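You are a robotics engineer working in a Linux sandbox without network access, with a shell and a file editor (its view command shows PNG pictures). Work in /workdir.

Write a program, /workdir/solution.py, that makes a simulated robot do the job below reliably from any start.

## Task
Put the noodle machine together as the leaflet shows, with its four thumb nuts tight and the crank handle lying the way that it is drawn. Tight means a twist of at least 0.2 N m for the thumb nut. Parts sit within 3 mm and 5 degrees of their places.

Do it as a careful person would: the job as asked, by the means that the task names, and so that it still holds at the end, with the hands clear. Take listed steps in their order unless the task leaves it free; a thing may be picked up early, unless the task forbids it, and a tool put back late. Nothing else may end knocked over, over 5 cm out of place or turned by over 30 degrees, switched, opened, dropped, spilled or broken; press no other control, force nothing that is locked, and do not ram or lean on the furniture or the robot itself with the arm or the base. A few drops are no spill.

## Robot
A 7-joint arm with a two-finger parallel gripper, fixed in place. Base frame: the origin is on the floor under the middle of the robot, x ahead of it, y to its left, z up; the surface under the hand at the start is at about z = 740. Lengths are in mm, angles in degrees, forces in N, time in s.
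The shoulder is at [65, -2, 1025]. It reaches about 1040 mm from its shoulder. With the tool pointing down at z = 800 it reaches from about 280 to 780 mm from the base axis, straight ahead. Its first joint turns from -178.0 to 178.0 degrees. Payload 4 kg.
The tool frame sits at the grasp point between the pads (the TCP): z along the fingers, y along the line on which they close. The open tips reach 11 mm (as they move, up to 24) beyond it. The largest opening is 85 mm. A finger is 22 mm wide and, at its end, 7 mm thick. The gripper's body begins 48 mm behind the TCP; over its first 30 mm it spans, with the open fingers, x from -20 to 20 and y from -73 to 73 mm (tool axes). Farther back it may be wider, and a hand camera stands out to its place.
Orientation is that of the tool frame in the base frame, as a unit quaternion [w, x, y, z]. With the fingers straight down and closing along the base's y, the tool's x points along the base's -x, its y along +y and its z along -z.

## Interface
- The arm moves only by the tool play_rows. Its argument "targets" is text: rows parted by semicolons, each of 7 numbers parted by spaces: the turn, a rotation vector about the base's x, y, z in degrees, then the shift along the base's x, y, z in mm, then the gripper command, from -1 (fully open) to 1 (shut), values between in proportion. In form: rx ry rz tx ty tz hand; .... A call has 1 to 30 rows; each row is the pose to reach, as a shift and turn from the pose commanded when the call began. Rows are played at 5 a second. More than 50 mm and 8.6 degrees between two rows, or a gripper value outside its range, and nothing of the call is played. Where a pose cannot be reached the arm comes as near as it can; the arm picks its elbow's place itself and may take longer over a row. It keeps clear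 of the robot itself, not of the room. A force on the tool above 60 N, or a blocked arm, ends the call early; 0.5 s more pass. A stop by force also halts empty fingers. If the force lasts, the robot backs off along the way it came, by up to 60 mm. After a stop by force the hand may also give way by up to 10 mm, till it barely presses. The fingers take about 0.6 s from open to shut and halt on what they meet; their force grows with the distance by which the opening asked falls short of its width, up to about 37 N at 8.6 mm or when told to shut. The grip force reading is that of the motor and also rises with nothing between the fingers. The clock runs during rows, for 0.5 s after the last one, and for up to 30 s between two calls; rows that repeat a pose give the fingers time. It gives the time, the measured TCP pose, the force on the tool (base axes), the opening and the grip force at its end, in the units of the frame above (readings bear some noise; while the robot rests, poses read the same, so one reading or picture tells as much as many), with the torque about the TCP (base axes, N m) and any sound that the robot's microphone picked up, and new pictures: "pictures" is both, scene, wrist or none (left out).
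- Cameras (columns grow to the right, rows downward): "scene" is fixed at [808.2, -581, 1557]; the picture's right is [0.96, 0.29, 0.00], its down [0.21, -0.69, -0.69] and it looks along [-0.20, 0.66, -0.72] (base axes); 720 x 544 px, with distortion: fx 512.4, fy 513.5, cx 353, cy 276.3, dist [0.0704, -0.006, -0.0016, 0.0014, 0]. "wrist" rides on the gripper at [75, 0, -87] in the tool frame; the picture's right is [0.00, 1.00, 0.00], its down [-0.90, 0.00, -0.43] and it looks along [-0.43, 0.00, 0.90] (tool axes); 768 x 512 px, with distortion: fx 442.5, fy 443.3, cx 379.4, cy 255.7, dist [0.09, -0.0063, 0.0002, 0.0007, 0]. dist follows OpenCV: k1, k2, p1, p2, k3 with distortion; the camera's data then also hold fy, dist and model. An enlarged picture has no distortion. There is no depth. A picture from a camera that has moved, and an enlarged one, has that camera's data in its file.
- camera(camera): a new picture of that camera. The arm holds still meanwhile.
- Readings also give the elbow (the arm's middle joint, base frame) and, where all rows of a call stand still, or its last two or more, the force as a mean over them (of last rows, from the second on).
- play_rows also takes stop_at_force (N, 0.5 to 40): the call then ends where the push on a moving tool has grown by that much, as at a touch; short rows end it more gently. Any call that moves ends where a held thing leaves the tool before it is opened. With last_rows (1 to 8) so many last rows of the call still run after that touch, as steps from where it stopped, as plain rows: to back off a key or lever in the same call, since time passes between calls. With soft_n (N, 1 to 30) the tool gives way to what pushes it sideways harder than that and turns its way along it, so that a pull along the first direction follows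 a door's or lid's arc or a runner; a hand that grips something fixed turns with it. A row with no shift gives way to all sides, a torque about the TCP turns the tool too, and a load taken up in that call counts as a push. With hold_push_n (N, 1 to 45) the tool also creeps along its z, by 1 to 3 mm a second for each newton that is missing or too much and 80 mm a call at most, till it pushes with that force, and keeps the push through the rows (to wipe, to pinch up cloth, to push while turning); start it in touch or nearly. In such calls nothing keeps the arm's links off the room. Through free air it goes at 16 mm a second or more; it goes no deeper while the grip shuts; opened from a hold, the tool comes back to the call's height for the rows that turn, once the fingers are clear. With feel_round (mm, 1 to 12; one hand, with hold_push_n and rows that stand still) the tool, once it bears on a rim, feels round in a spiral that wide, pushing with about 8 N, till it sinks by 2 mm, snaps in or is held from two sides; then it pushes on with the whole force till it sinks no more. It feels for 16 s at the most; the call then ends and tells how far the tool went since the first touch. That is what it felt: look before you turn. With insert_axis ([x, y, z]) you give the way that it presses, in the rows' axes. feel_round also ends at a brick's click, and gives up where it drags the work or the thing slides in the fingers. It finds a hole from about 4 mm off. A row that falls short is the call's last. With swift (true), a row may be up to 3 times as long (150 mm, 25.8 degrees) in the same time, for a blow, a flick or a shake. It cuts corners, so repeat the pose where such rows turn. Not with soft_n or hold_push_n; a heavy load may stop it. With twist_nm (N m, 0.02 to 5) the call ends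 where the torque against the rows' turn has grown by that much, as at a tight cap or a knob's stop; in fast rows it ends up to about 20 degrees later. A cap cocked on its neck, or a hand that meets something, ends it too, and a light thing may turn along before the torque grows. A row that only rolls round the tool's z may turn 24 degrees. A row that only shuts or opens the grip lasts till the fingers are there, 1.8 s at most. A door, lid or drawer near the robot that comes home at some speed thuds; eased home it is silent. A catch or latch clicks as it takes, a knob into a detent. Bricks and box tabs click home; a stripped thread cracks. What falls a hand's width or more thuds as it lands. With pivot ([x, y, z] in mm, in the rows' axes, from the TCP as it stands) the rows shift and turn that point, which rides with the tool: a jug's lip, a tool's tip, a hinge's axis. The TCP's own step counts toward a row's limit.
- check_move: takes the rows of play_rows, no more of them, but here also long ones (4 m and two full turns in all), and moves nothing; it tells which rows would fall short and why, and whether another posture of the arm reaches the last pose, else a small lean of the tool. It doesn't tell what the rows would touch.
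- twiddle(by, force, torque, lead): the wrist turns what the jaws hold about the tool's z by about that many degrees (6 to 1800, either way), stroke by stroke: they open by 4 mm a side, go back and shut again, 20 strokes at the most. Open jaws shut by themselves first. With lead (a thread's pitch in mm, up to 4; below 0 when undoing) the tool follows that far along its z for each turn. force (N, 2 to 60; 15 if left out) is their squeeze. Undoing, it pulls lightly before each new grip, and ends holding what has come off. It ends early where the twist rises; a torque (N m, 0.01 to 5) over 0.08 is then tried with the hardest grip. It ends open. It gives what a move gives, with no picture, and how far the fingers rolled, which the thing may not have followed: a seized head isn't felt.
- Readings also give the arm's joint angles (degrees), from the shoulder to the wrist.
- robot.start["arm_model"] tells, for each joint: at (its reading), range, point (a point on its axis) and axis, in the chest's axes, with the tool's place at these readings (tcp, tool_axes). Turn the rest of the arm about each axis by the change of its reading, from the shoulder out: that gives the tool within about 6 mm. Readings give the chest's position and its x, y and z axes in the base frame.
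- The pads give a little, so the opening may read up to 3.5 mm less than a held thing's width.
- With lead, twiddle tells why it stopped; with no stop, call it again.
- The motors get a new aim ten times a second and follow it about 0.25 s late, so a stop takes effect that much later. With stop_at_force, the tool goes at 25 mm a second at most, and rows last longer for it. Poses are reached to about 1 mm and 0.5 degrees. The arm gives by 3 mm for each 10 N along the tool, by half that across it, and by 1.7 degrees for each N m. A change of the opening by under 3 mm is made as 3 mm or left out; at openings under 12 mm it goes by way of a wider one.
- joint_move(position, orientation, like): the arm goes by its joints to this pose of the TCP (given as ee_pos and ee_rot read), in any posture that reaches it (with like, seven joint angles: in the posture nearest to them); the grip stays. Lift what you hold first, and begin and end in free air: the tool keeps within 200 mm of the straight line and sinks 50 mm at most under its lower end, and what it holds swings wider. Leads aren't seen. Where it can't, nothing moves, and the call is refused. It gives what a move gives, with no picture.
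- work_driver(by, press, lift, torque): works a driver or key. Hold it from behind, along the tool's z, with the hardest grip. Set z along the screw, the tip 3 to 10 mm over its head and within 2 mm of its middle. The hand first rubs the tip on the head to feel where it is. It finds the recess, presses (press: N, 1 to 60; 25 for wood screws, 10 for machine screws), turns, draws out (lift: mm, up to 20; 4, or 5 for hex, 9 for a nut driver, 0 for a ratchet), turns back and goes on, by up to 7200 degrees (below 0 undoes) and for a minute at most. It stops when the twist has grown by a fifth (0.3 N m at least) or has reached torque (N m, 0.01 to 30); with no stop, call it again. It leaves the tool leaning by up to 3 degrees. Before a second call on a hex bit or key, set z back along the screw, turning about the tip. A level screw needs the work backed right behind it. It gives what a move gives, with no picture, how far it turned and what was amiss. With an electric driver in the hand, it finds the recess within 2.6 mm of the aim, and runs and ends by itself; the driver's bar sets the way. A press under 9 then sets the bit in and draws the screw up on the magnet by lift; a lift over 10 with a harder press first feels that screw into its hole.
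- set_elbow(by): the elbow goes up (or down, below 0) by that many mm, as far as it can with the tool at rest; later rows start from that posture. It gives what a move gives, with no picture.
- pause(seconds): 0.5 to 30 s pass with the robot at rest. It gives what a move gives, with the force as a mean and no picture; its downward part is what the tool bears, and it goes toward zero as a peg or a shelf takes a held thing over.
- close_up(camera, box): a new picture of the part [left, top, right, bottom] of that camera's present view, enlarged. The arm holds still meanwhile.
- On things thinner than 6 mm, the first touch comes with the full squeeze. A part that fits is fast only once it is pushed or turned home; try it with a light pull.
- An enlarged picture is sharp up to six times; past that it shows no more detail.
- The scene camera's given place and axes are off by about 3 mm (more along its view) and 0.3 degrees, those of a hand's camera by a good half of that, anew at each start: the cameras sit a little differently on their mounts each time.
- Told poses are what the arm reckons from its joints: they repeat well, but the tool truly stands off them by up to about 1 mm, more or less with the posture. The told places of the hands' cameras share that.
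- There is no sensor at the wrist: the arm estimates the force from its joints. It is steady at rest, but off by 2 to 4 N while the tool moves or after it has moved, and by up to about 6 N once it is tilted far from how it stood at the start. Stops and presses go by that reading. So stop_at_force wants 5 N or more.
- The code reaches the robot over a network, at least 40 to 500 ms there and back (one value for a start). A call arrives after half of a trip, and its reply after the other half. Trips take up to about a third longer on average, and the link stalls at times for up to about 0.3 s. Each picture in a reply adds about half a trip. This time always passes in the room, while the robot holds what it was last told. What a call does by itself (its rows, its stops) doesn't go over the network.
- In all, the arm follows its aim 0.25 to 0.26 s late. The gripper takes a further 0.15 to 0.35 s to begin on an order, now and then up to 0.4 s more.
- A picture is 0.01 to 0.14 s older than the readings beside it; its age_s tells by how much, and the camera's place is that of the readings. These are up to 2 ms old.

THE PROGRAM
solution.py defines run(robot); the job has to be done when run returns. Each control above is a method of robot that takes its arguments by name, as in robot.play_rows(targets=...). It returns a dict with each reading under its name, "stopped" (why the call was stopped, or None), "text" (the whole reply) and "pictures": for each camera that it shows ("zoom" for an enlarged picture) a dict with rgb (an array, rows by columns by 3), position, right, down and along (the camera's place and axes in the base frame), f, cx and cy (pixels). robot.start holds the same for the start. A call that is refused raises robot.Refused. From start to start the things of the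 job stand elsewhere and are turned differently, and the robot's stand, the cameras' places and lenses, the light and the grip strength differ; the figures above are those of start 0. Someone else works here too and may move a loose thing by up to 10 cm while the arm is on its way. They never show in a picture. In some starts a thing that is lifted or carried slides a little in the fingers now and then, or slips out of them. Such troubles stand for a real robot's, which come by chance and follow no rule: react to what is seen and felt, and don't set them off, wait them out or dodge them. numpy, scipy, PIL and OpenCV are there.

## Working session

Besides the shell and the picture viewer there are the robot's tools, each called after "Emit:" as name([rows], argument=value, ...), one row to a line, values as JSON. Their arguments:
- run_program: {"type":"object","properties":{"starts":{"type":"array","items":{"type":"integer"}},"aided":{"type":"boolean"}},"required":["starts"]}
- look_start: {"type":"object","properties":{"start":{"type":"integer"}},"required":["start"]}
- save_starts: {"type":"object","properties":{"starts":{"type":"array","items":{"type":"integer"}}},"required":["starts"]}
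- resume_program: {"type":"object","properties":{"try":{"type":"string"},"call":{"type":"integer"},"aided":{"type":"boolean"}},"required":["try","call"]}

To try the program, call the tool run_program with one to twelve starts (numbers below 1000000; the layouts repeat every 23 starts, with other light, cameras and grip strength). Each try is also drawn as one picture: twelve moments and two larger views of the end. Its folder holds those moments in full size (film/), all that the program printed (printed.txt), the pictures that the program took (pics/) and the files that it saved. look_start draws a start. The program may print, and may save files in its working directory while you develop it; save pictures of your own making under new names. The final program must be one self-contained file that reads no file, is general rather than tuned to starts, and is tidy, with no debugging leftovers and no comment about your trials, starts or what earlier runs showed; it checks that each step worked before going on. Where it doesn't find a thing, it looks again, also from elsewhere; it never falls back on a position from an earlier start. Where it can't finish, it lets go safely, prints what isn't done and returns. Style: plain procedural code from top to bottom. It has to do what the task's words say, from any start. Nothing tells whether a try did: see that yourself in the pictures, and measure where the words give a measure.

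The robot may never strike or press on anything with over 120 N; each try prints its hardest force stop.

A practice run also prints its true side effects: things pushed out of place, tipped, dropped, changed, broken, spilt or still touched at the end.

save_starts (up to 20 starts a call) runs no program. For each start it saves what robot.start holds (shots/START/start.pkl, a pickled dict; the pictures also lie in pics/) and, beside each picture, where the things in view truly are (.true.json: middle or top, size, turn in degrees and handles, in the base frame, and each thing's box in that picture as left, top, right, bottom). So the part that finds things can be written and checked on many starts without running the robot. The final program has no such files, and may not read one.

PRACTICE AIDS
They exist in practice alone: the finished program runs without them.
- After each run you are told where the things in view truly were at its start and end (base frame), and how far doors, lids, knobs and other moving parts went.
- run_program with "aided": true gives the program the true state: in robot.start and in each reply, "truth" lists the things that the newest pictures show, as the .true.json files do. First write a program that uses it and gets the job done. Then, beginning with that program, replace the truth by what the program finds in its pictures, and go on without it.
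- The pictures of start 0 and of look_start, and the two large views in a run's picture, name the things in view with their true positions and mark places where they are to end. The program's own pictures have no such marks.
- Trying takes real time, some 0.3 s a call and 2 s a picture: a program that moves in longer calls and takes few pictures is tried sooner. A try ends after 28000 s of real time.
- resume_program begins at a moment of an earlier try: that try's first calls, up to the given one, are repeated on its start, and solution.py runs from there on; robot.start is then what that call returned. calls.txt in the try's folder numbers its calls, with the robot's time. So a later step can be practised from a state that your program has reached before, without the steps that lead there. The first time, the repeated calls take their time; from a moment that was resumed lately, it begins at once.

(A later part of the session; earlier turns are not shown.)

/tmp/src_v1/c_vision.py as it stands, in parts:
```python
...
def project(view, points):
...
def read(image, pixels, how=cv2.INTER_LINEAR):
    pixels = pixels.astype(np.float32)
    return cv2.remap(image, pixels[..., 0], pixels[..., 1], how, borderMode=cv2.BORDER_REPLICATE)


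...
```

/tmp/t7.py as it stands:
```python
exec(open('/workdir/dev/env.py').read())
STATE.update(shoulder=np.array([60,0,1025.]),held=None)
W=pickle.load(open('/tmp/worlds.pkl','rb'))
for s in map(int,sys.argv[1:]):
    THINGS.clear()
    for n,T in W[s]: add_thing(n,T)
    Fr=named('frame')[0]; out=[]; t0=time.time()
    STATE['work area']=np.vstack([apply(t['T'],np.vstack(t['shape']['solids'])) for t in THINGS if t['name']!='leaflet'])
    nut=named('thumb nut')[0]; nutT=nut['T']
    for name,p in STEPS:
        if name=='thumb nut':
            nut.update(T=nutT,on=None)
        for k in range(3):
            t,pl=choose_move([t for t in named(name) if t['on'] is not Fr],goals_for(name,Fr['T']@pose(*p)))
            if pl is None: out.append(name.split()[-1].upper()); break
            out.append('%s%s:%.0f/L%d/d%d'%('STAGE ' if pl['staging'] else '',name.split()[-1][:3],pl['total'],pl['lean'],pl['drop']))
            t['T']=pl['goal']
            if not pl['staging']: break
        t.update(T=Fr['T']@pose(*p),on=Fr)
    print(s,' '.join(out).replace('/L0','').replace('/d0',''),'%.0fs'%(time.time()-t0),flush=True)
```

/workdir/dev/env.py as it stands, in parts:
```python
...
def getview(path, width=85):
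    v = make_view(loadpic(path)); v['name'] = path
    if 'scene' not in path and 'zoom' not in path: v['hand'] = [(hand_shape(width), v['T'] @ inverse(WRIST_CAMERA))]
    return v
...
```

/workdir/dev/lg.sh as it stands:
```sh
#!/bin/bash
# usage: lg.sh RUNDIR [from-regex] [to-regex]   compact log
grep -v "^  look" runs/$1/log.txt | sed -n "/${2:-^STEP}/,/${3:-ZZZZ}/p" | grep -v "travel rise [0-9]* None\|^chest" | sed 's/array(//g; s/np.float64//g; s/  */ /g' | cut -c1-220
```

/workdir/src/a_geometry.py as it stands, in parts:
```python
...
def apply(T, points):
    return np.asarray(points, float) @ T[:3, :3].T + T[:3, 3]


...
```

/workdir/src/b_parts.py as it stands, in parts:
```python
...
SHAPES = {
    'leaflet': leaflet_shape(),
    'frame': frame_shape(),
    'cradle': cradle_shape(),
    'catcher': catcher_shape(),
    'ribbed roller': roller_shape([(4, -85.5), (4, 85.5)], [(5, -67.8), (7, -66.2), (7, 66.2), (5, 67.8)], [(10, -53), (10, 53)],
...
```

```bash
cd /workdir && cat dev/mock.py dev/env.py dev/t_heap.py dev/held.py dev/t7.py; ls runs
```

```text
# crude offline stand-in for the robot: only to exercise the program's branches
# usage: python3 dev/mock.py LAYOUT [first_step] [event ...]   events: move:N:dx:dy:dyaw (at Nth approach), drop:N:rest, slide:N:dz:pitch, frame:N:dx:dy
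import sys, os, pickle, runpy, time, glob, numpy as np, cv2
exec(open('/workdir/dev/tools.py').read())
layout, first, events = int(sys.argv[1]), int(sys.argv[2]), [e.split(':') for e in sys.argv[3:]]
os.makedirs('/tmp/mock%d' % layout, exist_ok=True); os.chdir('/tmp/mock%d' % layout); open('log.txt', 'w')
P = {}; exec(compile(open('/workdir/solution.py').read(), 'solution.py', 'exec'), P)
globals().update({k: P[k] for k in 'pose inverse apply nudge shifted SHAPES hand_shape clearance skin_of WRIST_CAMERA joints_for ConvexHull Rotation turn heading tip_length step_of STEPS box'.split()})
rng = np.random.default_rng(layout)
W = [{'name': n, 'T': T.copy()} for n, T in pickle.load(open('/workdir/dev/worlds.pkl', 'rb'))[layout]]
F = [t for t in W if t['name'] == 'frame'][0]
while sum(t['name'] == 'thumb nut' for t in W) < 4:
    T = F['T'] @ pose(rng.uniform(-200, 420), rng.uniform(-200, -60)); 
    if clearance(apply(T, skin_of(SHAPES['thumb nut'])), [(SHAPES[t['name']], t['T']) for t in W], 40) >= 35 and 340 < np.hypot(T[0, 3] - 60, T[1, 3]) < 760: W.append({'name': 'thumb nut', 'T': T})
FACES = {}
def faces(key, shape):
    if key not in FACES:
        FACES[key] = []
        for s in shape['solids']:
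            h = ConvexHull(s); FACES[key].append((s[h.simplices], h.equations[:, :3]))
    return FACES[key]
COL = {'frame': (40, 110, 80), 'bearing block': (170, 130, 40), 'finger guard': (190, 50, 40), 'catcher': (235, 235, 230), 'clamp bar': (50, 50, 55), 'cradle': (190, 150, 90), 'leaflet': (230, 225, 210), 'hand': (30, 30, 30)}
class Refused(Exception): pass
class Robot:
    Refused = Refused
    def __init__(s):
        s.tool, s.width, s.held, s.t, s.picks, s.turns, s.near = pose(248, 387, 1051, 180) @ pose(roll=180), 85.0, None, 0.0, 0, 0, 0
        s.start = s.reply(); s.start['pictures'] = {'scene': loadpic(glob.glob('/workdir/shots/%d/pics/*scene.png' % layout)[0])}
    def reply(s, stopped=None, **more):
        x, y, z, w = Rotation.from_matrix(s.tool[:3, :3]).as_quat(); q = joints_for(s.tool) if 'shoulder' in P['STATE'] else None
        s.t += 1
        return dict({'time': s.t, 'ee_pos': list(s.tool[:3, 3]), 'ee_rot': [w, x, y, z], 'grip_width': s.width, 'gripper_force': 0, 'force': [0, 0, 0], 'wrist_torque': [0, 0, 0], 'stopped': stopped, 'text': '',
                     'joint angles': list(q) if q is not None else [0] * 7, 'elbow': [0, 0, 1500], 'chest position': [0, 0, 1025.0]}, **more)
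    def others(s): return [(SHAPES[t['name']], t['T']) for t in W if t is not s.held]
    def release(s, rest=None):
        t, s.held = s.held, None; sh = SHAPES[t['name']]
        for n, p in STEPS:
            d = (inverse(F['T'] @ pose(*p)) @ t['T'])[:3, 3]
            if n == t['name'] and np.hypot(*d[:2]) < 3 and -3 < d[2] < 17 and rest is None:
                t['T'][:3, 3] = (F['T'] @ pose(*p))[:3, 3]; t['in'] = True; return
        if rest is not None: t['T'] = pose(*t['T'][:2, 3] + rng.uniform(-20, 20, 2), 800, heading(t['T']) + 20, *rest)
        t['T'][2, 3] -= apply(t['T'], np.vstack(sh['solids']))[:, 2].min() - 740
    def play_rows(s, targets, stop_at_force=None, **o):
        rows = np.array([r.split() for r in targets.split(';')], float); base = s.tool.copy(); assert len(rows) <= 30
        d = np.diff(np.vstack([np.zeros(7), rows]), axis=0)
        if np.linalg.norm(d[:, 3:6], axis=1).max() > 50.01 or np.linalg.norm(d[:, :3], axis=1).max() > 12: raise Refused('row too long')
        for r in rows:
            T = shifted(base, r[3:6]); T[:3, :3] = turn(r[:3]) @ base[:3, :3]
            moving = np.linalg.norm(T[:3, 3] - s.tool[:3, 3]) > 0.5
            if moving and T[2, 3] < 1000:
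                pts = apply(T, hand_shape(s.width)['skin'])
                if s.held and not s.held['name'] in ('thumb nut', 'clamp bar', 'finger guard', 'feed chute', 'crank handle'): pts = np.vstack([pts, apply(T @ s.inhand, skin_of(SHAPES[s.held['name']]))])
                hit = [t['name'] for t in W if t is not s.held and clearance(pts, [(SHAPES[t['name']], t['T'])], 1) < -2.6]
                if hit or pts[:, 2].min() < 737:
                    print('   mock: contact', hit, 'guarded' if stop_at_force else 'UNGUARDED', np.round(T[:3, 3])); return s.reply('force')
            s.tool = T
            if s.held:
                s.held['T'] = T @ s.inhand
                for e in events:
                    if e[0] in ('drop', 'slide', 'frame') and int(e[1]) == s.picks and T[2, 3] > s.z0 + 30:
                        print('   mock:', e); e[1] = -1
                        if e[0] == 'drop': s.release([float(v) for v in e[2:4]]); s.width = 0.0; return s.reply('the held thing left the tool')
                        if e[0] == 'slide': s.inhand = pose(0, 0, float(e[2]), pitch=float(e[3])) @ s.inhand
                        if e[0] == 'frame':
                            for t in W:
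                                if t is F or t.get('in'): t['T'] = shifted(t['T'], [float(e[2]), float(e[3]), 0])
            want = (1 - r[6]) * 42.5
            if want > s.width + 1:
                s.width = want
                if s.held: s.release()
            elif want < s.width - 1 and not s.held:
                while s.width > want and not s.held:
                    s.width = max(want, s.width - 0.5); z = tip_length(s.width)
                    pads = [apply(T, [(x, k * s.width / 2, z - h) for x in np.arange(-11, 12, 2.) for h in np.arange(0, 36, 2.)]) for k in (-1, 1)]
                    for t in W:
                        if np.linalg.norm(t['T'][:3, 3] - T[:3, 3]) < 200 and all(clearance(p, [(SHAPES[t['name']], t['T'])], 2) < 0.3 for p in pads) or \
                           np.linalg.norm(t['T'][:3, 3] - T[:3, 3]) < 200 and sum(clearance(p, [(SHAPES[t['name']], t['T'])], 4) for p in pads) < 0.2:
                            s.held, s.inhand, s.z0 = t, inverse(T) @ t['T'], T[2, 3]; s.picks += 1; t['in'] = False
        return s.reply()
    def twiddle(s, **o):
        s.turns += 1
        if s.held: s.release()
        s.width = 38.0
        return s.reply('the twist at the wrist rose to the torque asked for' if s.turns % 3 == 0 else None, **{'fingers rolled': 750.0})
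    def set_elbow(s, **o): return s.reply()
    def pause(s, **o): return s.reply()
    def camera(s, camera):
        if camera == 'scene': return s.reply(pictures=s.start['pictures'])
        if not s.held and s.tool[2, 3] < 880 and s.width > 80:
            s.near += 1
            for e in events:
                if e[0] == 'move' and int(e[1]) == s.near:
                    t = min((t for t in W if not t.get('in') and t is not F), key=lambda t: np.linalg.norm(apply(t['T'], SHAPES[t['name']]['middle']) - (s.tool @ pose(z=85))[:3, 3]))
                    group = [u for u in W if u['name'] == 'cradle' or 'roller' in u['name'] and not u.get('in')] if t['name'] == 'cradle' or 'roller' in t['name'] else [t]
                    M = pose(*t['T'][:3, 3] + [float(e[2]), float(e[3]), 0], float(e[4])) @ pose(*-t['T'][:3, 3])
                    for u in group: u['T'] = M @ u['T']
                    print('   mock: moved', t['name'])
        C = s.tool @ WRIST_CAMERA; k = 2; im = np.full((512 * k, 768 * k, 3), (150, 152, 160), np.uint8); polys = []
        for key, shape, T in [(t['name'], SHAPES[t['name']], t['T']) for t in W] + [(('hand', round(s.width)), hand_shape(s.width), s.tool)]:
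            M = inverse(C) @ T
            for tri, n in faces(key, shape):
                p = tri @ M[:3, :3].T + M[:3, 3]; shade = 0.7 + 0.3 * (n @ T[:3, :3].T) @ [0.5, 0.3, 0.8]
                ok = (((n @ M[:3, :3].T) * p[:, 0]).sum(1) < 0) & (p[..., 2].min(1) > 5)
                order = apply(T, tri.reshape(-1, 3))[:, 2].min() * 1000 + apply(T, tri.reshape(-1, 3))[:, 2].max() * 300 - np.linalg.norm(p.mean((0, 1))) * 30
                polys += [(order, ((q[:, :2] / q[:, 2:] * 442.5 + [379.4, 255.7] + 0.5) * k - 0.5) * 16, np.array(COL.get(key if isinstance(key, str) else 'hand', (105, 100, 100))) * g) for q, g in zip(p[ok], shade[ok])]
        for _, q, c in sorted(polys, key=lambda p: p[0]):
            if abs(q).max() < 1e6: cv2.fillConvexPoly(im, q.astype(np.int32), c.tolist(), cv2.LINE_8, 4)
        im = np.clip(cv2.resize(im, (768, 512), interpolation=cv2.INTER_AREA) + rng.normal(0, 1.5, (512, 768, 3)), 0, 255).astype(np.uint8)
        cv2.imwrite('%03d.png' % s.t, im[..., ::-1])
        return s.reply(pictures={'wrist': {'rgb': im, 'position': C[:3, 3], 'right': C[:3, 0], 'down': C[:3, 1], 'along': C[:3, 2], 'f': 442.5, 'cx': 379.4, 'cy': 255.7}})
if first: P['STEPS'][:] = P['STEPS'][:first] if first > 0 else P['STEPS'][first:]
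t0 = time.time(); P['run'](Robot())
print('mock', layout, 'placed', sum(bool(t.get('in')) for t in W), 'of', len(STEPS), '%.0fs' % (time.time() - t0))
import glob, time, sys
exec(open('/workdir/dev/tools.py').read())
for f in sorted(glob.glob('/workdir/src/*.py')): exec(compile(open(f).read(), f, 'exec'))
def getview(path, width=85):
    v = make_view(loadpic(path)); v['name'] = path
    if 'scene' not in path and 'zoom' not in path: v['hand'] = [(hand_shape(width), v['T'] @ inverse(WRIST_CAMERA))]
    return v
def truth(s):
    return json.load(open(glob.glob(f'/workdir/shots/{s%23}/pics/*scene*.true.json')[0]))['things']
def draw(view, items, sc=1, gain=1.4, crop=None):
    im = np.clip(255*(view['rgb']/255)**(1/gain),0,255).astype(np.uint8)
    im = cv2.resize(im,None,fx=sc,fy=sc,interpolation=cv2.INTER_CUBIC); allp=[]
    for shape,T in items:
        idx = visible_edges(shape,T,view,[it for it in items if it[1] is not T])
        if not len(idx): continue
        pr = edge_profiles(shape,T,view,idx,3); off,m = nearest_edges(pr,1.0); allp.append(pr['pixels'])
        for p,mm in zip(pr['pixels'],m):
            q=((p+0.5)*sc-0.5)*16
            cv2.circle(im,(int(q[0]),int(q[1])),12,(0,255,255) if mm>0.25 else (255,0,0),-1,cv2.LINE_AA,4)
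    if crop and allp:
        a=np.vstack(allp); lo=np.maximum(0,(a.min(0)-crop)*sc).astype(int); hi=((a.max(0)+crop)*sc).astype(int)
        im=im[lo[1]:hi[1],lo[0]:hi[0]]
    return im
def looks(run):
    """look number -> (picture path, record) for a run folder"""
    import json
    paths = sorted(glob.glob(f'/workdir/runs/{run}/pics/*_wrist.png'))
    paths = [p for p in paths if not p.endswith('000_wrist.png')]
    recs = {}
    try:
        for l in open(f'/workdir/runs/{run}/truth.jsonl'):
            d = json.loads(l); recs[d['look']] = d
    except OSError: pass
    return {i + 1: (p, recs.get(i + 1)) for i, p in enumerate(paths)}
def runview(run, n, err=None):
    p, d = looks(run)[n]
    v = getview(p, d['width'] if d else 85)
    import pickle
    st = sorted(glob.glob(f'/workdir/runs/{run}/state*.pkl'))
    if st: v['T'] = v['told'] @ pickle.load(open(st[0], 'rb'))[1]['camera error']
    return v, d
exec(open('/workdir/dev/env.py').read())
import pickle
def known_at(d): return [(n, np.array(T)) for n, lost, T in d['known'] if not lost and T is not None]
only = sys.argv[2] if len(sys.argv) > 2 else ''
for s in sys.argv[1].split(','):
    run='017_start'+s; extra=[]; ims=[]
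    for l in open(f'/workdir/runs/{run}/drops.jsonl'):
        d=json.loads(l); name=d['name']; sh=SHAPES[name]
        if only not in name: continue
        vs=[runview(run,n) for n in range(d['first'],d['first']+3)]; views=[v for v,_ in vs]
        things=[(SHAPES[n],T) for n,T in known_at(vs[0][1])]+extra
        t0=time.time(); c=heap_candidates(name,views,things,d['point'],150,16); t1=time.time()
        res=[]
        for i,T in enumerate(c):
            piv=pose(*apply(T,sh['middle']),heading(T))
            r=min(8,400/sh['radius'])
            U,sc=fit(sh,T,views,[4,4,4,2*r,2*r,r],[4,4,5,0,0,0],piv,things)
            U,sc=fit(sh,U,views,[4,4,4,r,r,r],None,piv,things)
            res.append((sc,i,U,clearance(apply(U,skin_of(sh)),things,5)))
        res.sort(key=lambda r:-r[0]); sc,i,U,gap=res[0]; cen=apply(U,sh['middle'])
        tr=[x for _,dd in vs for x in dd['truth'] if x['name'].split()[-1]==name.split()[-1]]
        x=min(tr,key=lambda x:np.linalg.norm(x['centre']-cen)) if tr else None
        other=[r[0] for r in res if np.linalg.norm(apply(r[2],sh['middle'])-cen)>15]
        print(s,d['first'],'%-14s'%name,'%.0f+%.0fs'%(t1-t0,time.time()-t1),'score %.2f rank %2d other %.2f gap %.1f'%(sc,i,max(other+[0]),gap),'z %3d tilt %3d'%(cen[2]-740,np.degrees(np.arccos(np.clip(U[2,0 if 'roller' in name else 2],-1,1)))),
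              '| truth',x and ('err %.0f tilt %d'%(np.linalg.norm(x['centre']-cen),x['tilt'])),flush=True)
        if sc>0.2: extra.append((sh,U))
        im=draw(views[0],[(sh,U)],2,crop=25); k=240/max(im.shape[:2]); im=cv2.resize(im,None,fx=k,fy=k,interpolation=cv2.INTER_AREA); o=np.zeros((242,242,3),np.uint8); o[:im.shape[0],:im.shape[1]]=im
        cv2.putText(o,'%d %.2f'%(d['first'],sc),(4,16),0,0.5,(255,255,0),1); ims.append(o)
    ims+=[ims[0]*0]*(-len(ims)%6)
    cv2.imwrite('/tmp/heap%s.png'%s,np.vstack([np.hstack(ims[i:i+6]) for i in range(0,len(ims),6)])[...,::-1])
exec(open('/workdir/dev/env.py').read())
for run in sys.argv[1:]:
    last=None; print('==',run)
    for n,(p,d) in looks(run).items():
        if d and d['held']:
            name,T=d['held'][0],np.array(d['held'][1]); c=apply(T,SHAPES[name]['middle'])
            t=[x for x in d['truth'] if x['name'].split()[-1]==name.split()[-1] and np.linalg.norm(np.array(x['centre'])-c)<40]
            if t:
                t=min(t,key=lambda x:np.linalg.norm(np.array(x['centre'])-c))
                if last!=n-1 or np.linalg.norm(np.array(t['centre'])-c)>2.5: print(n,name,'first' if last!=n-1 else '',np.round(T[:3,:3].T@(t['centre']-c),1),'tilt',t['tilt'],round(np.degrees(np.arccos(min(1,abs(T[2,2]))))))
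            last=n
exec(open('/workdir/dev/env.py').read())
STATE.update(shoulder=np.array([60,0,1025.]),held=None)
W=pickle.load(open('/workdir/dev/worlds.pkl','rb'))
for s in map(int,sys.argv[1:]):
    THINGS.clear()
    for n,T in W[s]: add_thing(n,T)
    Fr=named('frame')[0]; out=[]; t0=time.time()
    c=np.vstack([apply(t['T'],np.vstack(t['shape']['solids'])) for t in THINGS]); STATE['work area']=c[c[:,2]<745]
    nut=named('thumb nut')[0]; nutT=nut['T']
    for name,p in STEPS:
        if name=='thumb nut':
            nut.update(T=nutT,on=None)
        for k in range(3):
            t,pl=choose_move([t for t in named(name) if t['on'] is not Fr],goals_for(name,p))
            if pl is None: out.append(name.split()[-1].upper()); break
            out.append('%s%s:%.0f/L%d/d%d'%('STAGE ' if pl['staging'] else '',name.split()[-1][:3],pl['total'],pl['lean'],pl['drop']))
            t['T']=pl['goal']
            if not pl['staging']: break
        t.update(T=Fr['T']@pose(*p),on=Fr)
    print(s,' '.join(out).replace('/L0','').replace('/d0',''),'%.0fs'%(time.time()-t0),flush=True)
003_start0
004_start0
005_start0
006_start0
007_start3
008_start0
008_start12
008_start16
008_start9
009_start0
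010_start0
011_start0
012_start0
013_start0
014_start0
015_start1
015_start2
015_start3
015_start4
015_start5
015_start6
016_start1
016_start2
016_start3
016_start4
016_start5
016_start6
017_start10
017_start11
017_start7
017_start8
017_start9
```

View /workdir/start0/pics/000_scene.png

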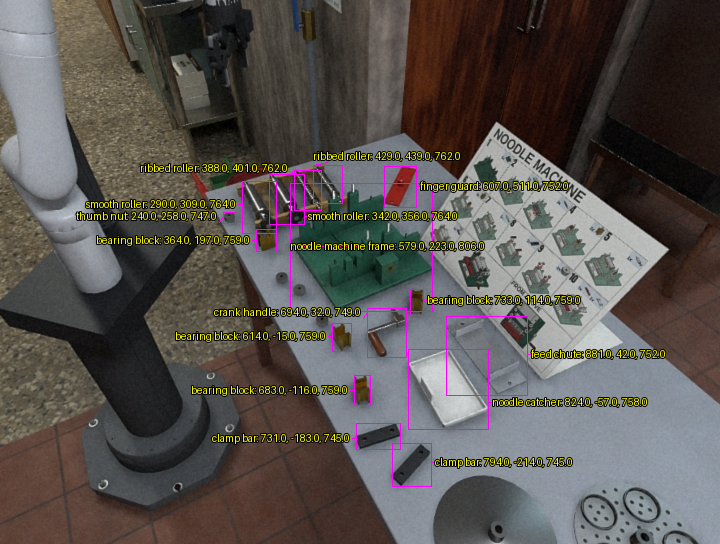

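```bash
cd /workdir && ls runs/016_start3 runs/016_start3/film | head -60; cat runs/016_start3/printed.txt | head -20; dev/lg.sh 016_start3 | head -150
```

```text
runs/016_start3:
calls.txt
film
film.png
log.txt
pics
printed.txt
solution.py
state00.pkl
state01.pkl
state02.pkl
state03.pkl
state04.pkl
state05.pkl
state06.pkl
state07.pkl
state08.pkl
state09.pkl
state10.pkl
state11.pkl
state12.pkl
state13.pkl
state14.pkl
state15.pkl
state16.pkl
state17.pkl
truth.jsonl

runs/016_start3/film:
00_0s.png
01_68s.png
02_99s.png
03_142s.png
04_243s.png
05_317s.png
06_437s.png
07_541s.png
08_899s.png
09_1403s.png
10_1612s.png
11_1874s.png
thumb nut: the thumb nut slipped out of the fingers
crank handle: the crank handle slipped out of the fingers
STEP catcher (0, -79.5, 14) staging False cost 0.0 lean 0 drop 0 opening 24 width 4.8 [613. 145. 740.] t=44
 rival [ 0.3 -0.6 -0.1 -0. 0. 0. ] 0.61
 sight catcher [ 0.2 -0.6 -0.2 -0. 0. 0. ] 0.62
 down False [-0.2 -0.4 -0.6 -0.4 0.2 0.3]
 closed 4.8 25.7 [ 0.3 -0.1 0. 0.1 -0. 0.3] [-0.3, 0.1, 0.0]
 lifted 4.8 [-0.6, 2.0, -3.3] None
 load [([ 0.4, -0.4, -0. , 0. , -0.3, -0.1]), 0.61), ([ 0.4, -0.4, -0. , 0. , -0.3, -0.1]), 0.61)]
 along -0.1 aside 0.5 -> [ 0.4 -0.4 -0.1 0. -0.3 -0.1]
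 frame [ 0.87 -0.39 0.5 -0. 0. 0.04] 0.48
 load [([ 0.6, -0.5, 0.2, 0.1, -0.5, -0. ]), 0.51), ([ 0.6, -0.5, 0.2, 0.2, -0.5, -0. ]), 0.51)]
 along -0.2 aside 0.7 -> [ 0.6 -0.5 0.1 0.1 -0.5 -0. ]
 frame [ 0.35 0.09 -0.06 0. 0. -0.04] 0.54
 placed False [-0.1 0.1 -0.6] [0.9, 0.6, 2.1]
 frame [ 0.1 -0.16 0.53 -0. -0. -0.03] 0.45
 check [ 0.3 0.1 -0.9 -0.1 0.3 -0.2] 0.56 height -0.8 0.51 600
STEP ribbed roller (0, -83, 48) staging False cost 0.0 lean 0 drop 0 opening 44 width 24.4 [160. 565. 762.] t=107
 cradle [ 0.5 -0.3 -0.1 0. 0. 0. ] 0.53
 roller ribbed roller [((-0.4), 0.33), ((-0.4), 0.33)]
 sight ribbed roller [-0.9 0.2 -0.1 -0. -0. 0. ] 0.33
 down False [ 0.3 -0.1 -0.1 -0. 0.5 -0.1]
 closed 24.4 27.4 [ 0.2 -0.1 -0.6 -0. 0.5 -0.1] [0.3, 0.8, 0.0]
 lifted 24.4 [-0.4, 0.4, -5.1] None
 load [([-0.7, -0.6, 0.2, -0.1, -0.7, -0.1]), 0.45), ([-0.7, -0.6, 0.2, -0.1, -0.7, -0.1]), 0.45)]
 along -0.6 aside 0.7 -> [-0.5 -0.6 -0. -0.1 -0.7 -0.1]
 frame [-0.4 0.09 -0.71 -0. 0. 0.09] 0.5
 load [([-0.3, -0.3, 0.6, -0.1, -0.6, 0. ]), 0.44), ([-0.3, -0.3, 0.6, -0.1, -0.6, 0. ]), 0.44)]
 along -0.6 aside 0.3 -> [-0.1 -0.3 0.3 -0.1 -0.6 0. ]
 frame [ 0.27 0. 0.25 0. 0. -0.07] 0.47
 placed False [0.7 0.3 0.2] [-0.4, -0.5, 1.2]
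 frame [-0.11 0.05 -0.04 0. 0. 0.05] 0.49
 check [-0.1 0.2 -0.4 -0.1 0.1 0. ] 0.26 height -0.1 0.26 1107
STEP ribbed roller (0, -57, 48) staging False cost 4.3 lean 0 drop 10 opening 44 width 24.4 [202. 603. 762.] t=157
 cradle [-0.2 0. -0.1 0. 0. -0. ] 0.56
 roller ribbed roller [((-0.4), 0.38), ((-0.4), 0.38)]
 sight ribbed roller [-0.3 -0. -0.1 -0. -0. -0. ] 0.38
 down False [-0. 0.1 -0.3 0.5 0.2 -0.4]
 closed 24.4 27.9 [ 0.3 0.1 -0.2 -0. -0.1 -0.4] [0.3, -0.1, -0.8]
 lifted 24.4 [0.9, 0.7, -6.5] None
 load [([ 0.1, -0.1, -0.5, -0. , -0.1, 0.1]), 0.42), ([ 0.1, -0.1, -0.5, -0. , -0. , 0.1]), 0.42)]
 along 0.4 aside 0.2 -> [-0.1 -0.1 -0.3 -0. -0.1 0.1]
 frame [-0.47 0.32 -0.06 0. 0. 0.02] 0.42
 load [([-0.3, -0.7, -0.4, -0.1, 0. , 0.1]), 0.39), ([-0.3, -0.7, -0.4, -0.1, 0. , 0.1]), 0.39)]
 along 0.1 aside 0.8 -> [-0.4 -0.7 -0.3 -0.1 0. 0.1]
 frame [ 0.26 -0.01 -0.33 0. 0. -0.05] 0.4
 placed False [-0.7 0.1 0.1] [0.7, 0.3, -2.3]
 frame [ 0.01 -0.21 0.27 0. 0. 0.02] 0.46
 check [-0.2 -0.4 0.2 -0. -0.2 -0.1] 0.28 height 0.7 0.27 889
STEP bearing block (-75, 0, 32) staging False cost 1.2 lean 0 drop 0 opening 41 width 21.6 [567. 289. 740.] t=232
 rival [ 0.3 -1.2 0.1 0. -0. 0.2] 0.46
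 sight bearing block [ 0.3 -1.1 -0. 0. 0. 0.2] 0.46
 down False [-0.3 0.1 0.2 0.2 0.1 -0.5]
 closed 21.6 27.4 [ 0.8 -0.2 0.6 -0.2 -0.1 0.1] [0.6, 0.8, -0.2]
 lifted 21.6 [-0.6, 0.3, -2.9] None
 load [([-0.2, -0. , -0.7, 0.1, 0.2, 0. ]), 0.48), ([-0.2, -0. , -0.7, 0.1, 0.2, 0. ]), 0.48)]
 along 0.5 aside 0.5 -> [-0.5 -0. -0.3 0.1 0.2 0. ]
 frame [-0.57 0.11 -0.35 0. 0. 0.05] 0.48
 load [([-0.4, 0.2, -0.3, 0.1, 0.2, 0. ]), 0.45), ([-0.4, 0.2, -0.3, 0.1, 0.2, 0. ]), 0.45)]
 along 0.1 aside 0.5 -> [-0.4 0.2 -0.2 0.1 0.2 0. ]
 frame [ 0.05 -0.2 -0.23 0. 0. 0.02] 0.47
 placed False [ 0. -0.3 -0.2] [1.4, 0.4, 1.8]
 frame [ 0.21 0.2 0.19 0. 0. -0.03] 0.5
 check [ 0.6 0.2 0.2 0.1 0. -0.1] 0.47 height 0.4 0.29 218
STEP bearing block (75, 0, 32) staging False cost 6.2 lean 0 drop 15 opening 41 width 21.6 [580. 353. 740.] t=283
 rival [-0.1 -0.8 0. 0. 0. 0. ] 0.47
 sight bearing block [-0.1 -0.8 -0. 0. 0. 0. ] 0.48
 down False [-0.1 -0.3 -0.8 0.4 0.2 0.3]
 closed 21.6 27.9 [-0.5 -0.2 0.5 -0.2 0.4 0.2] [1.4, 0.5, -0.8]
 lifted 21.6 [0.8, 1.1, -3.3] None
 load [([ 0.8, -0.2, -0.3, 0.1, 0.1, -0.1]), 0.51), ([ 0.9, -0.2, -0.3, 0.1, 0.1, -0.1]), 0.51)]
 along 0.7 aside 0.6 -> [ 0.5 -0.2 0.2 0.1 0.1 -0.1]
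 frame [-0.39 -0.1 0.06 0. 0. -0.03] 0.5
 load [([ 1.4, -0.5, -0.6, 0.1, -0.3, -0.1]), 0.41), ([ 1.5, -0.5, -0.8, 0.1, -0.2, -0.1]), 0.41)]
 along 1.2 aside 1.0 -> [ 0.9 -0.5 0.3 0.1 -0.3 -0.1]
 frame [ 0.27 -0.19 -0.12 0. 0. -0.01] 0.53
 placed False [ 0.2 -0.1 -0.6] [0.5, 0.7, -1.3]
 frame [-0.05 0.12 0.16 0. 0. -0. ] 0.53
 check [-0.5 -0.7 1. 0.1 -0.1 -0.9] 0.48 height -0.7 0.33 238
STEP smooth roller (0, 0, 58) staging False cost 0.0 lean 0 drop 0 opening 57 width 37.7 [ 63. 473. 764.] t=336
 cradle [ 0.1 -0.3 0.1 -0. -0. 0. ] 0.49
 roller smooth roller [((0.3), 0.29), ((0.3), 0.27)]
 sight smooth roller [ 0.5 -0.3 0.1 -0. -0. 0. ] 0.29
 down False [ 0.2 -0.5 -0. -0.2 0.1 0. ]
 closed 37.6 27.8 [-0.4 0.4 -0. 0.3 -0.1 0. ] [0.2, 1.1, -1.6]
 lifted 37.6 [0.6, -1.2, -6.8] None
 load [([ 1.7, -0.2, -0.1, -0. , 0.8, -0. ]), 0.51), ([ 1.8, -0.2, -0.1, -0. , 0.8, -0. ]), 0.51)]
 along 1.2 aside 1.2 -> [ 1.5 -0.2 0.3 -0. 0.8 -0. ]
 frame [-0.26 -0.53 -0.37 -0. 0. 0.03] 0.46
 load [([ 0.9, 0.2, -0. , -0. , 0.8, -0.1]), 0.54), ([ 0.9, 0.2, -0. , -0. , 0.8, -0.1]), 0.54)]
 along 0.7 aside 0.5 -> [ 0.8 0.2 0.3 -0. 0.8 -0.1]
 frame [ 0.26 0.13 -0.05 0. 0. 0.02] 0.46
 placed False [0.5 0.4 0.3] [0.1, -0.5, 0.1]
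 frame [-0.02 0.1 0.15 -0. -0. -0. ] 0.48
 check [ 0.2 0.5 -0.1 0.2 0. 0.2] 0.34 height 0.2 0.29 264
STEP bearing block (-75, 0, 71) staging False cost 0.0 lean 0 drop 0 opening 41 width 21.6 [547. 65. 740.] t=378
 rival [-0.5 -0.7 0. 0. -0. -0.8] 0.47
 sight bearing block [-0.5 -0.7 -0. 0. -0. -0.8] 0.47
 down False [-0.2 -0.1 0.4 0.2 -0. -0.1]
 closed 21.6 27.3 [-0.3 0.1 -0.1 -0. -0. -0.1] [0.5, -0.2, -1.5]
 lifted 21.6 [0.3, 0.5, -4.0] None
 load [([ 0.2, 0.1, 0.3, -0. , 0.7, 0.1]), 0.53), ([ 0.2, 0.1, 0.3, -0. , 0.7, 0.1]), 0.53)]
 along -0.1 aside 0.3 -> [ 0.2 0.1 0.2 -0. 0.7 0.1]
 frame [ 0.17 0.49 -0.09 0. 0. 0.03] 0.45
 load [([ 0.8, 0.1, -0.1, 0. , 0.8, 0.1]), 0.51), ([ 0.8, 0.1, -0.1, 0. , 0.8, 0.1]), 0.51)]
 along 0.6 aside 0.5 -> [0.5 0.1 0.3 0. 0.8 0.1]
 frame [-0.05 -0. 0.07 0. 0. -0.04] 0.47
 placed False [-0.1 0.1 -0.1] [1.3, -0.4, 2.6]
 frame [0. 0.02 0.22 0. 0. 0.02] 0.46
 check [ 0.1 0.2 0.5 0.1 0. -0. ] 0.47 height 0.7 0.47 390
STEP bearing block (75, 0, 71) staging False cost 0.1 lean 0 drop 0 opening 41 width 21.6 [280. 256. 740.] t=423
 rival [-0.5 -0.5 0. 0. -0. 0. ] 0.58
 sight bearing block [-0.5 -0.5 0. -0. -0. -0. ] 0.58
 down False [-0.4 -0.6 0.3 0.2 -0.4 0. ]
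 closed 21.6 27.6 [-0.3 0.1 0.1 0.2 0.3 -0.1] [1.0, 0.0, -0.7]
 lifted 21.6 [0.4, 2.0, -2.8] None
 load [([-0.5, 0.1, 2.4, 0.2, -1. , -0.1]), 0.52), ([-0.6, 0.1, 2.5, 0.2, -1. , -0.1]), 0.52)]
 along -2.4 aside 1.0 -> [ 0.6 0.1 0.7 0.2 -1. -0.1]
 frame [-0.13 -0.24 0.24 0. 0. -0.06] 0.54
 load [([ 0.3, -0.5, 2.9, 0.2, -0.9, 0. ]), 0.47), ([ 0.3, -0.5, 3. , 0.2, -0.9, 0. ]), 0.47)]
 along -2.3 aside 2.0 -> [ 1.2 -0.5 1.6 0.2 -0.9 0. ]
 frame [-0.1 -0.14 -0.1 0. 0. -0.02] 0.57
 placed False [-0.1 0.4 0.9] [2.4, 3.0, 3.3]
 frame [ 0.05 0.2 -0.21 0. 0. 0.03] 0.54
 check [ 0.1 -0.4 0.4 -0.3 0.2 -0.3] 0.58 height 0.9 0.54 388
STEP smooth roller (0, 0, 97) staging False cost 0.0 lean 0 drop 0 opening 57 width 37.7 [114. 521. 764.] t=465
 cradle [-0.1 -0.2 0.1 0. -0. 0. ] 0.5
 roller smooth roller [((0.2), 0.33), ((0.2), 0.32)]
 sight smooth roller [ 0.1 -0.2 0. 0. -0. 0. ] 0.33
 down False [ 0. -0. -0.5 0.4 0.2 0. ]
 closed 37.6 28.1 [ 0. 0.1 0. 0. -0.3 0. ] [-0.4, 0.9, -0.7]
 lifted 37.6 [1.0, 0.3, -7.9] None
 load [([ 1. , 0.1, 1.3, 0. , 0.9, -0.1]), 0.54), ([ 1. , 0.1, 1.3, 0. , 0.9, -0.1]), 0.54)]
 along -0.4 aside 1.2 -> [ 1.1 0.1 1.1 0. 0.9 -0.1]
 frame [-0.06 -0.41 0.15 -0. 0. 0.03] 0.49
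 load [([-0.1, 0.2, 1.7, -0. , 0.9, 0. ]), 0.55), ([-0.1, 0.2, 1.7, -0. , 0.9, 0. ]), 0.55)]
 along -1.2 aside 0.4 -> [ 0.2 0.2 1.1 -0. 0.9 0. ]
 frame [ 0.32 -0.11 -0.45 -0. 0. -0.03] 0.44
 placed False [-0. 0.8 1.4] [-1.1, -2.5, 2.5]
 frame [-0.12 0.23 0.24 -0. 0. 0.04] 0.46
 check [ 0.6 0.3 -0.1 0. -0.2 0.5] 0.37 height 0.4 0.25 298
STEP clamp bar (-75, 0, 111) staging False cost 0.4 lean 8 drop 0 opening 85 width 71.8 [529. -16. 740.] t=505
 rival [-0.3 -0.3 0. -0. -0. 0. ] 0.7
 sight clamp bar [-0.3 -0.3 -0. 0. -0. 0. ] 0.7
 down False [-0.1 0.2 -0.8 -0.2 0. 0.2]
 closed 71.9 28.0 [ 0.6 0.3 -0. 0.2 0. -0.1] [1.3, 0.4, -1.2]
 lifted 71.9 [0.3, 0.7, -3.0] None
 load [([-1.9, 0.3, 1. , -0. , 1.4, 0.1]), 0.7), ([-1.9, 0.3, 1. , -0. , 1.4, 0.1]), 0.7)]
 along -1.8 aside 1.0 -> [-0.9 0.4 -0.3 -0. 1.4 0.1]
 frame [ 0.21 0.11 -0.15 -0. -0. -0.03] 0.41
 load [([-1.8, -0.2, 0.7, -0.2, 1.1, 0. ]), 0.7), ([-1.8, -0.2, 0.7, -0.2, 1.1, 0. ]), 0.7)]
 along -1.5 aside 1.0 -> [-1. -0.3 -0.4 -0.2 1.1 0. ]
```

```bash
cd /workdir && export OMP_NUM_THREADS=1 OPENBLAS_NUM_THREADS=1 && cat > /tmp/hulls.py <<'E'
exec(open('/workdir/dev/env.py').read())
W=pickle.load(open('/workdir/dev/worlds.pkl','rb')); ims=[]
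for s in range(23):
    v=getview(glob.glob(f'/workdir/shots/{s}/pics/*scene.png')[0])
    c=np.vstack([apply(T,np.vstack(SHAPES[n]['solids'])) for n,T in W[s]]); c=c[c[:,2]<745]
    h=c[ConvexHull(c[:,:2]).vertices]
    im=np.clip(255*(v['rgb']/255)**(1/1.3),0,255).astype(np.uint8).copy()
    p=project(v,h); cv2.polylines(im,[p.astype(np.int32)],True,(255,0,255),1)
    m=p.mean(0); lo=np.clip(m-[240,200],0,[240,144]).astype(int)
    im=im[lo[1]:lo[1]+400,lo[0]:lo[0]+480].copy(); cv2.putText(im,str(s),(5,25),0,0.9,(255,255,0),2); ims.append(im)
ims.append(ims[0]*0)
for k in range(2):
    cv2.imwrite(f'/tmp/hulls{k}.png',np.vstack([np.hstack(ims[12*k+i:12*k+i+4]) for i in range(0,12,4)])[...,::-1])
E
python3 /tmp/hulls.py
```

```text
(no output)
```

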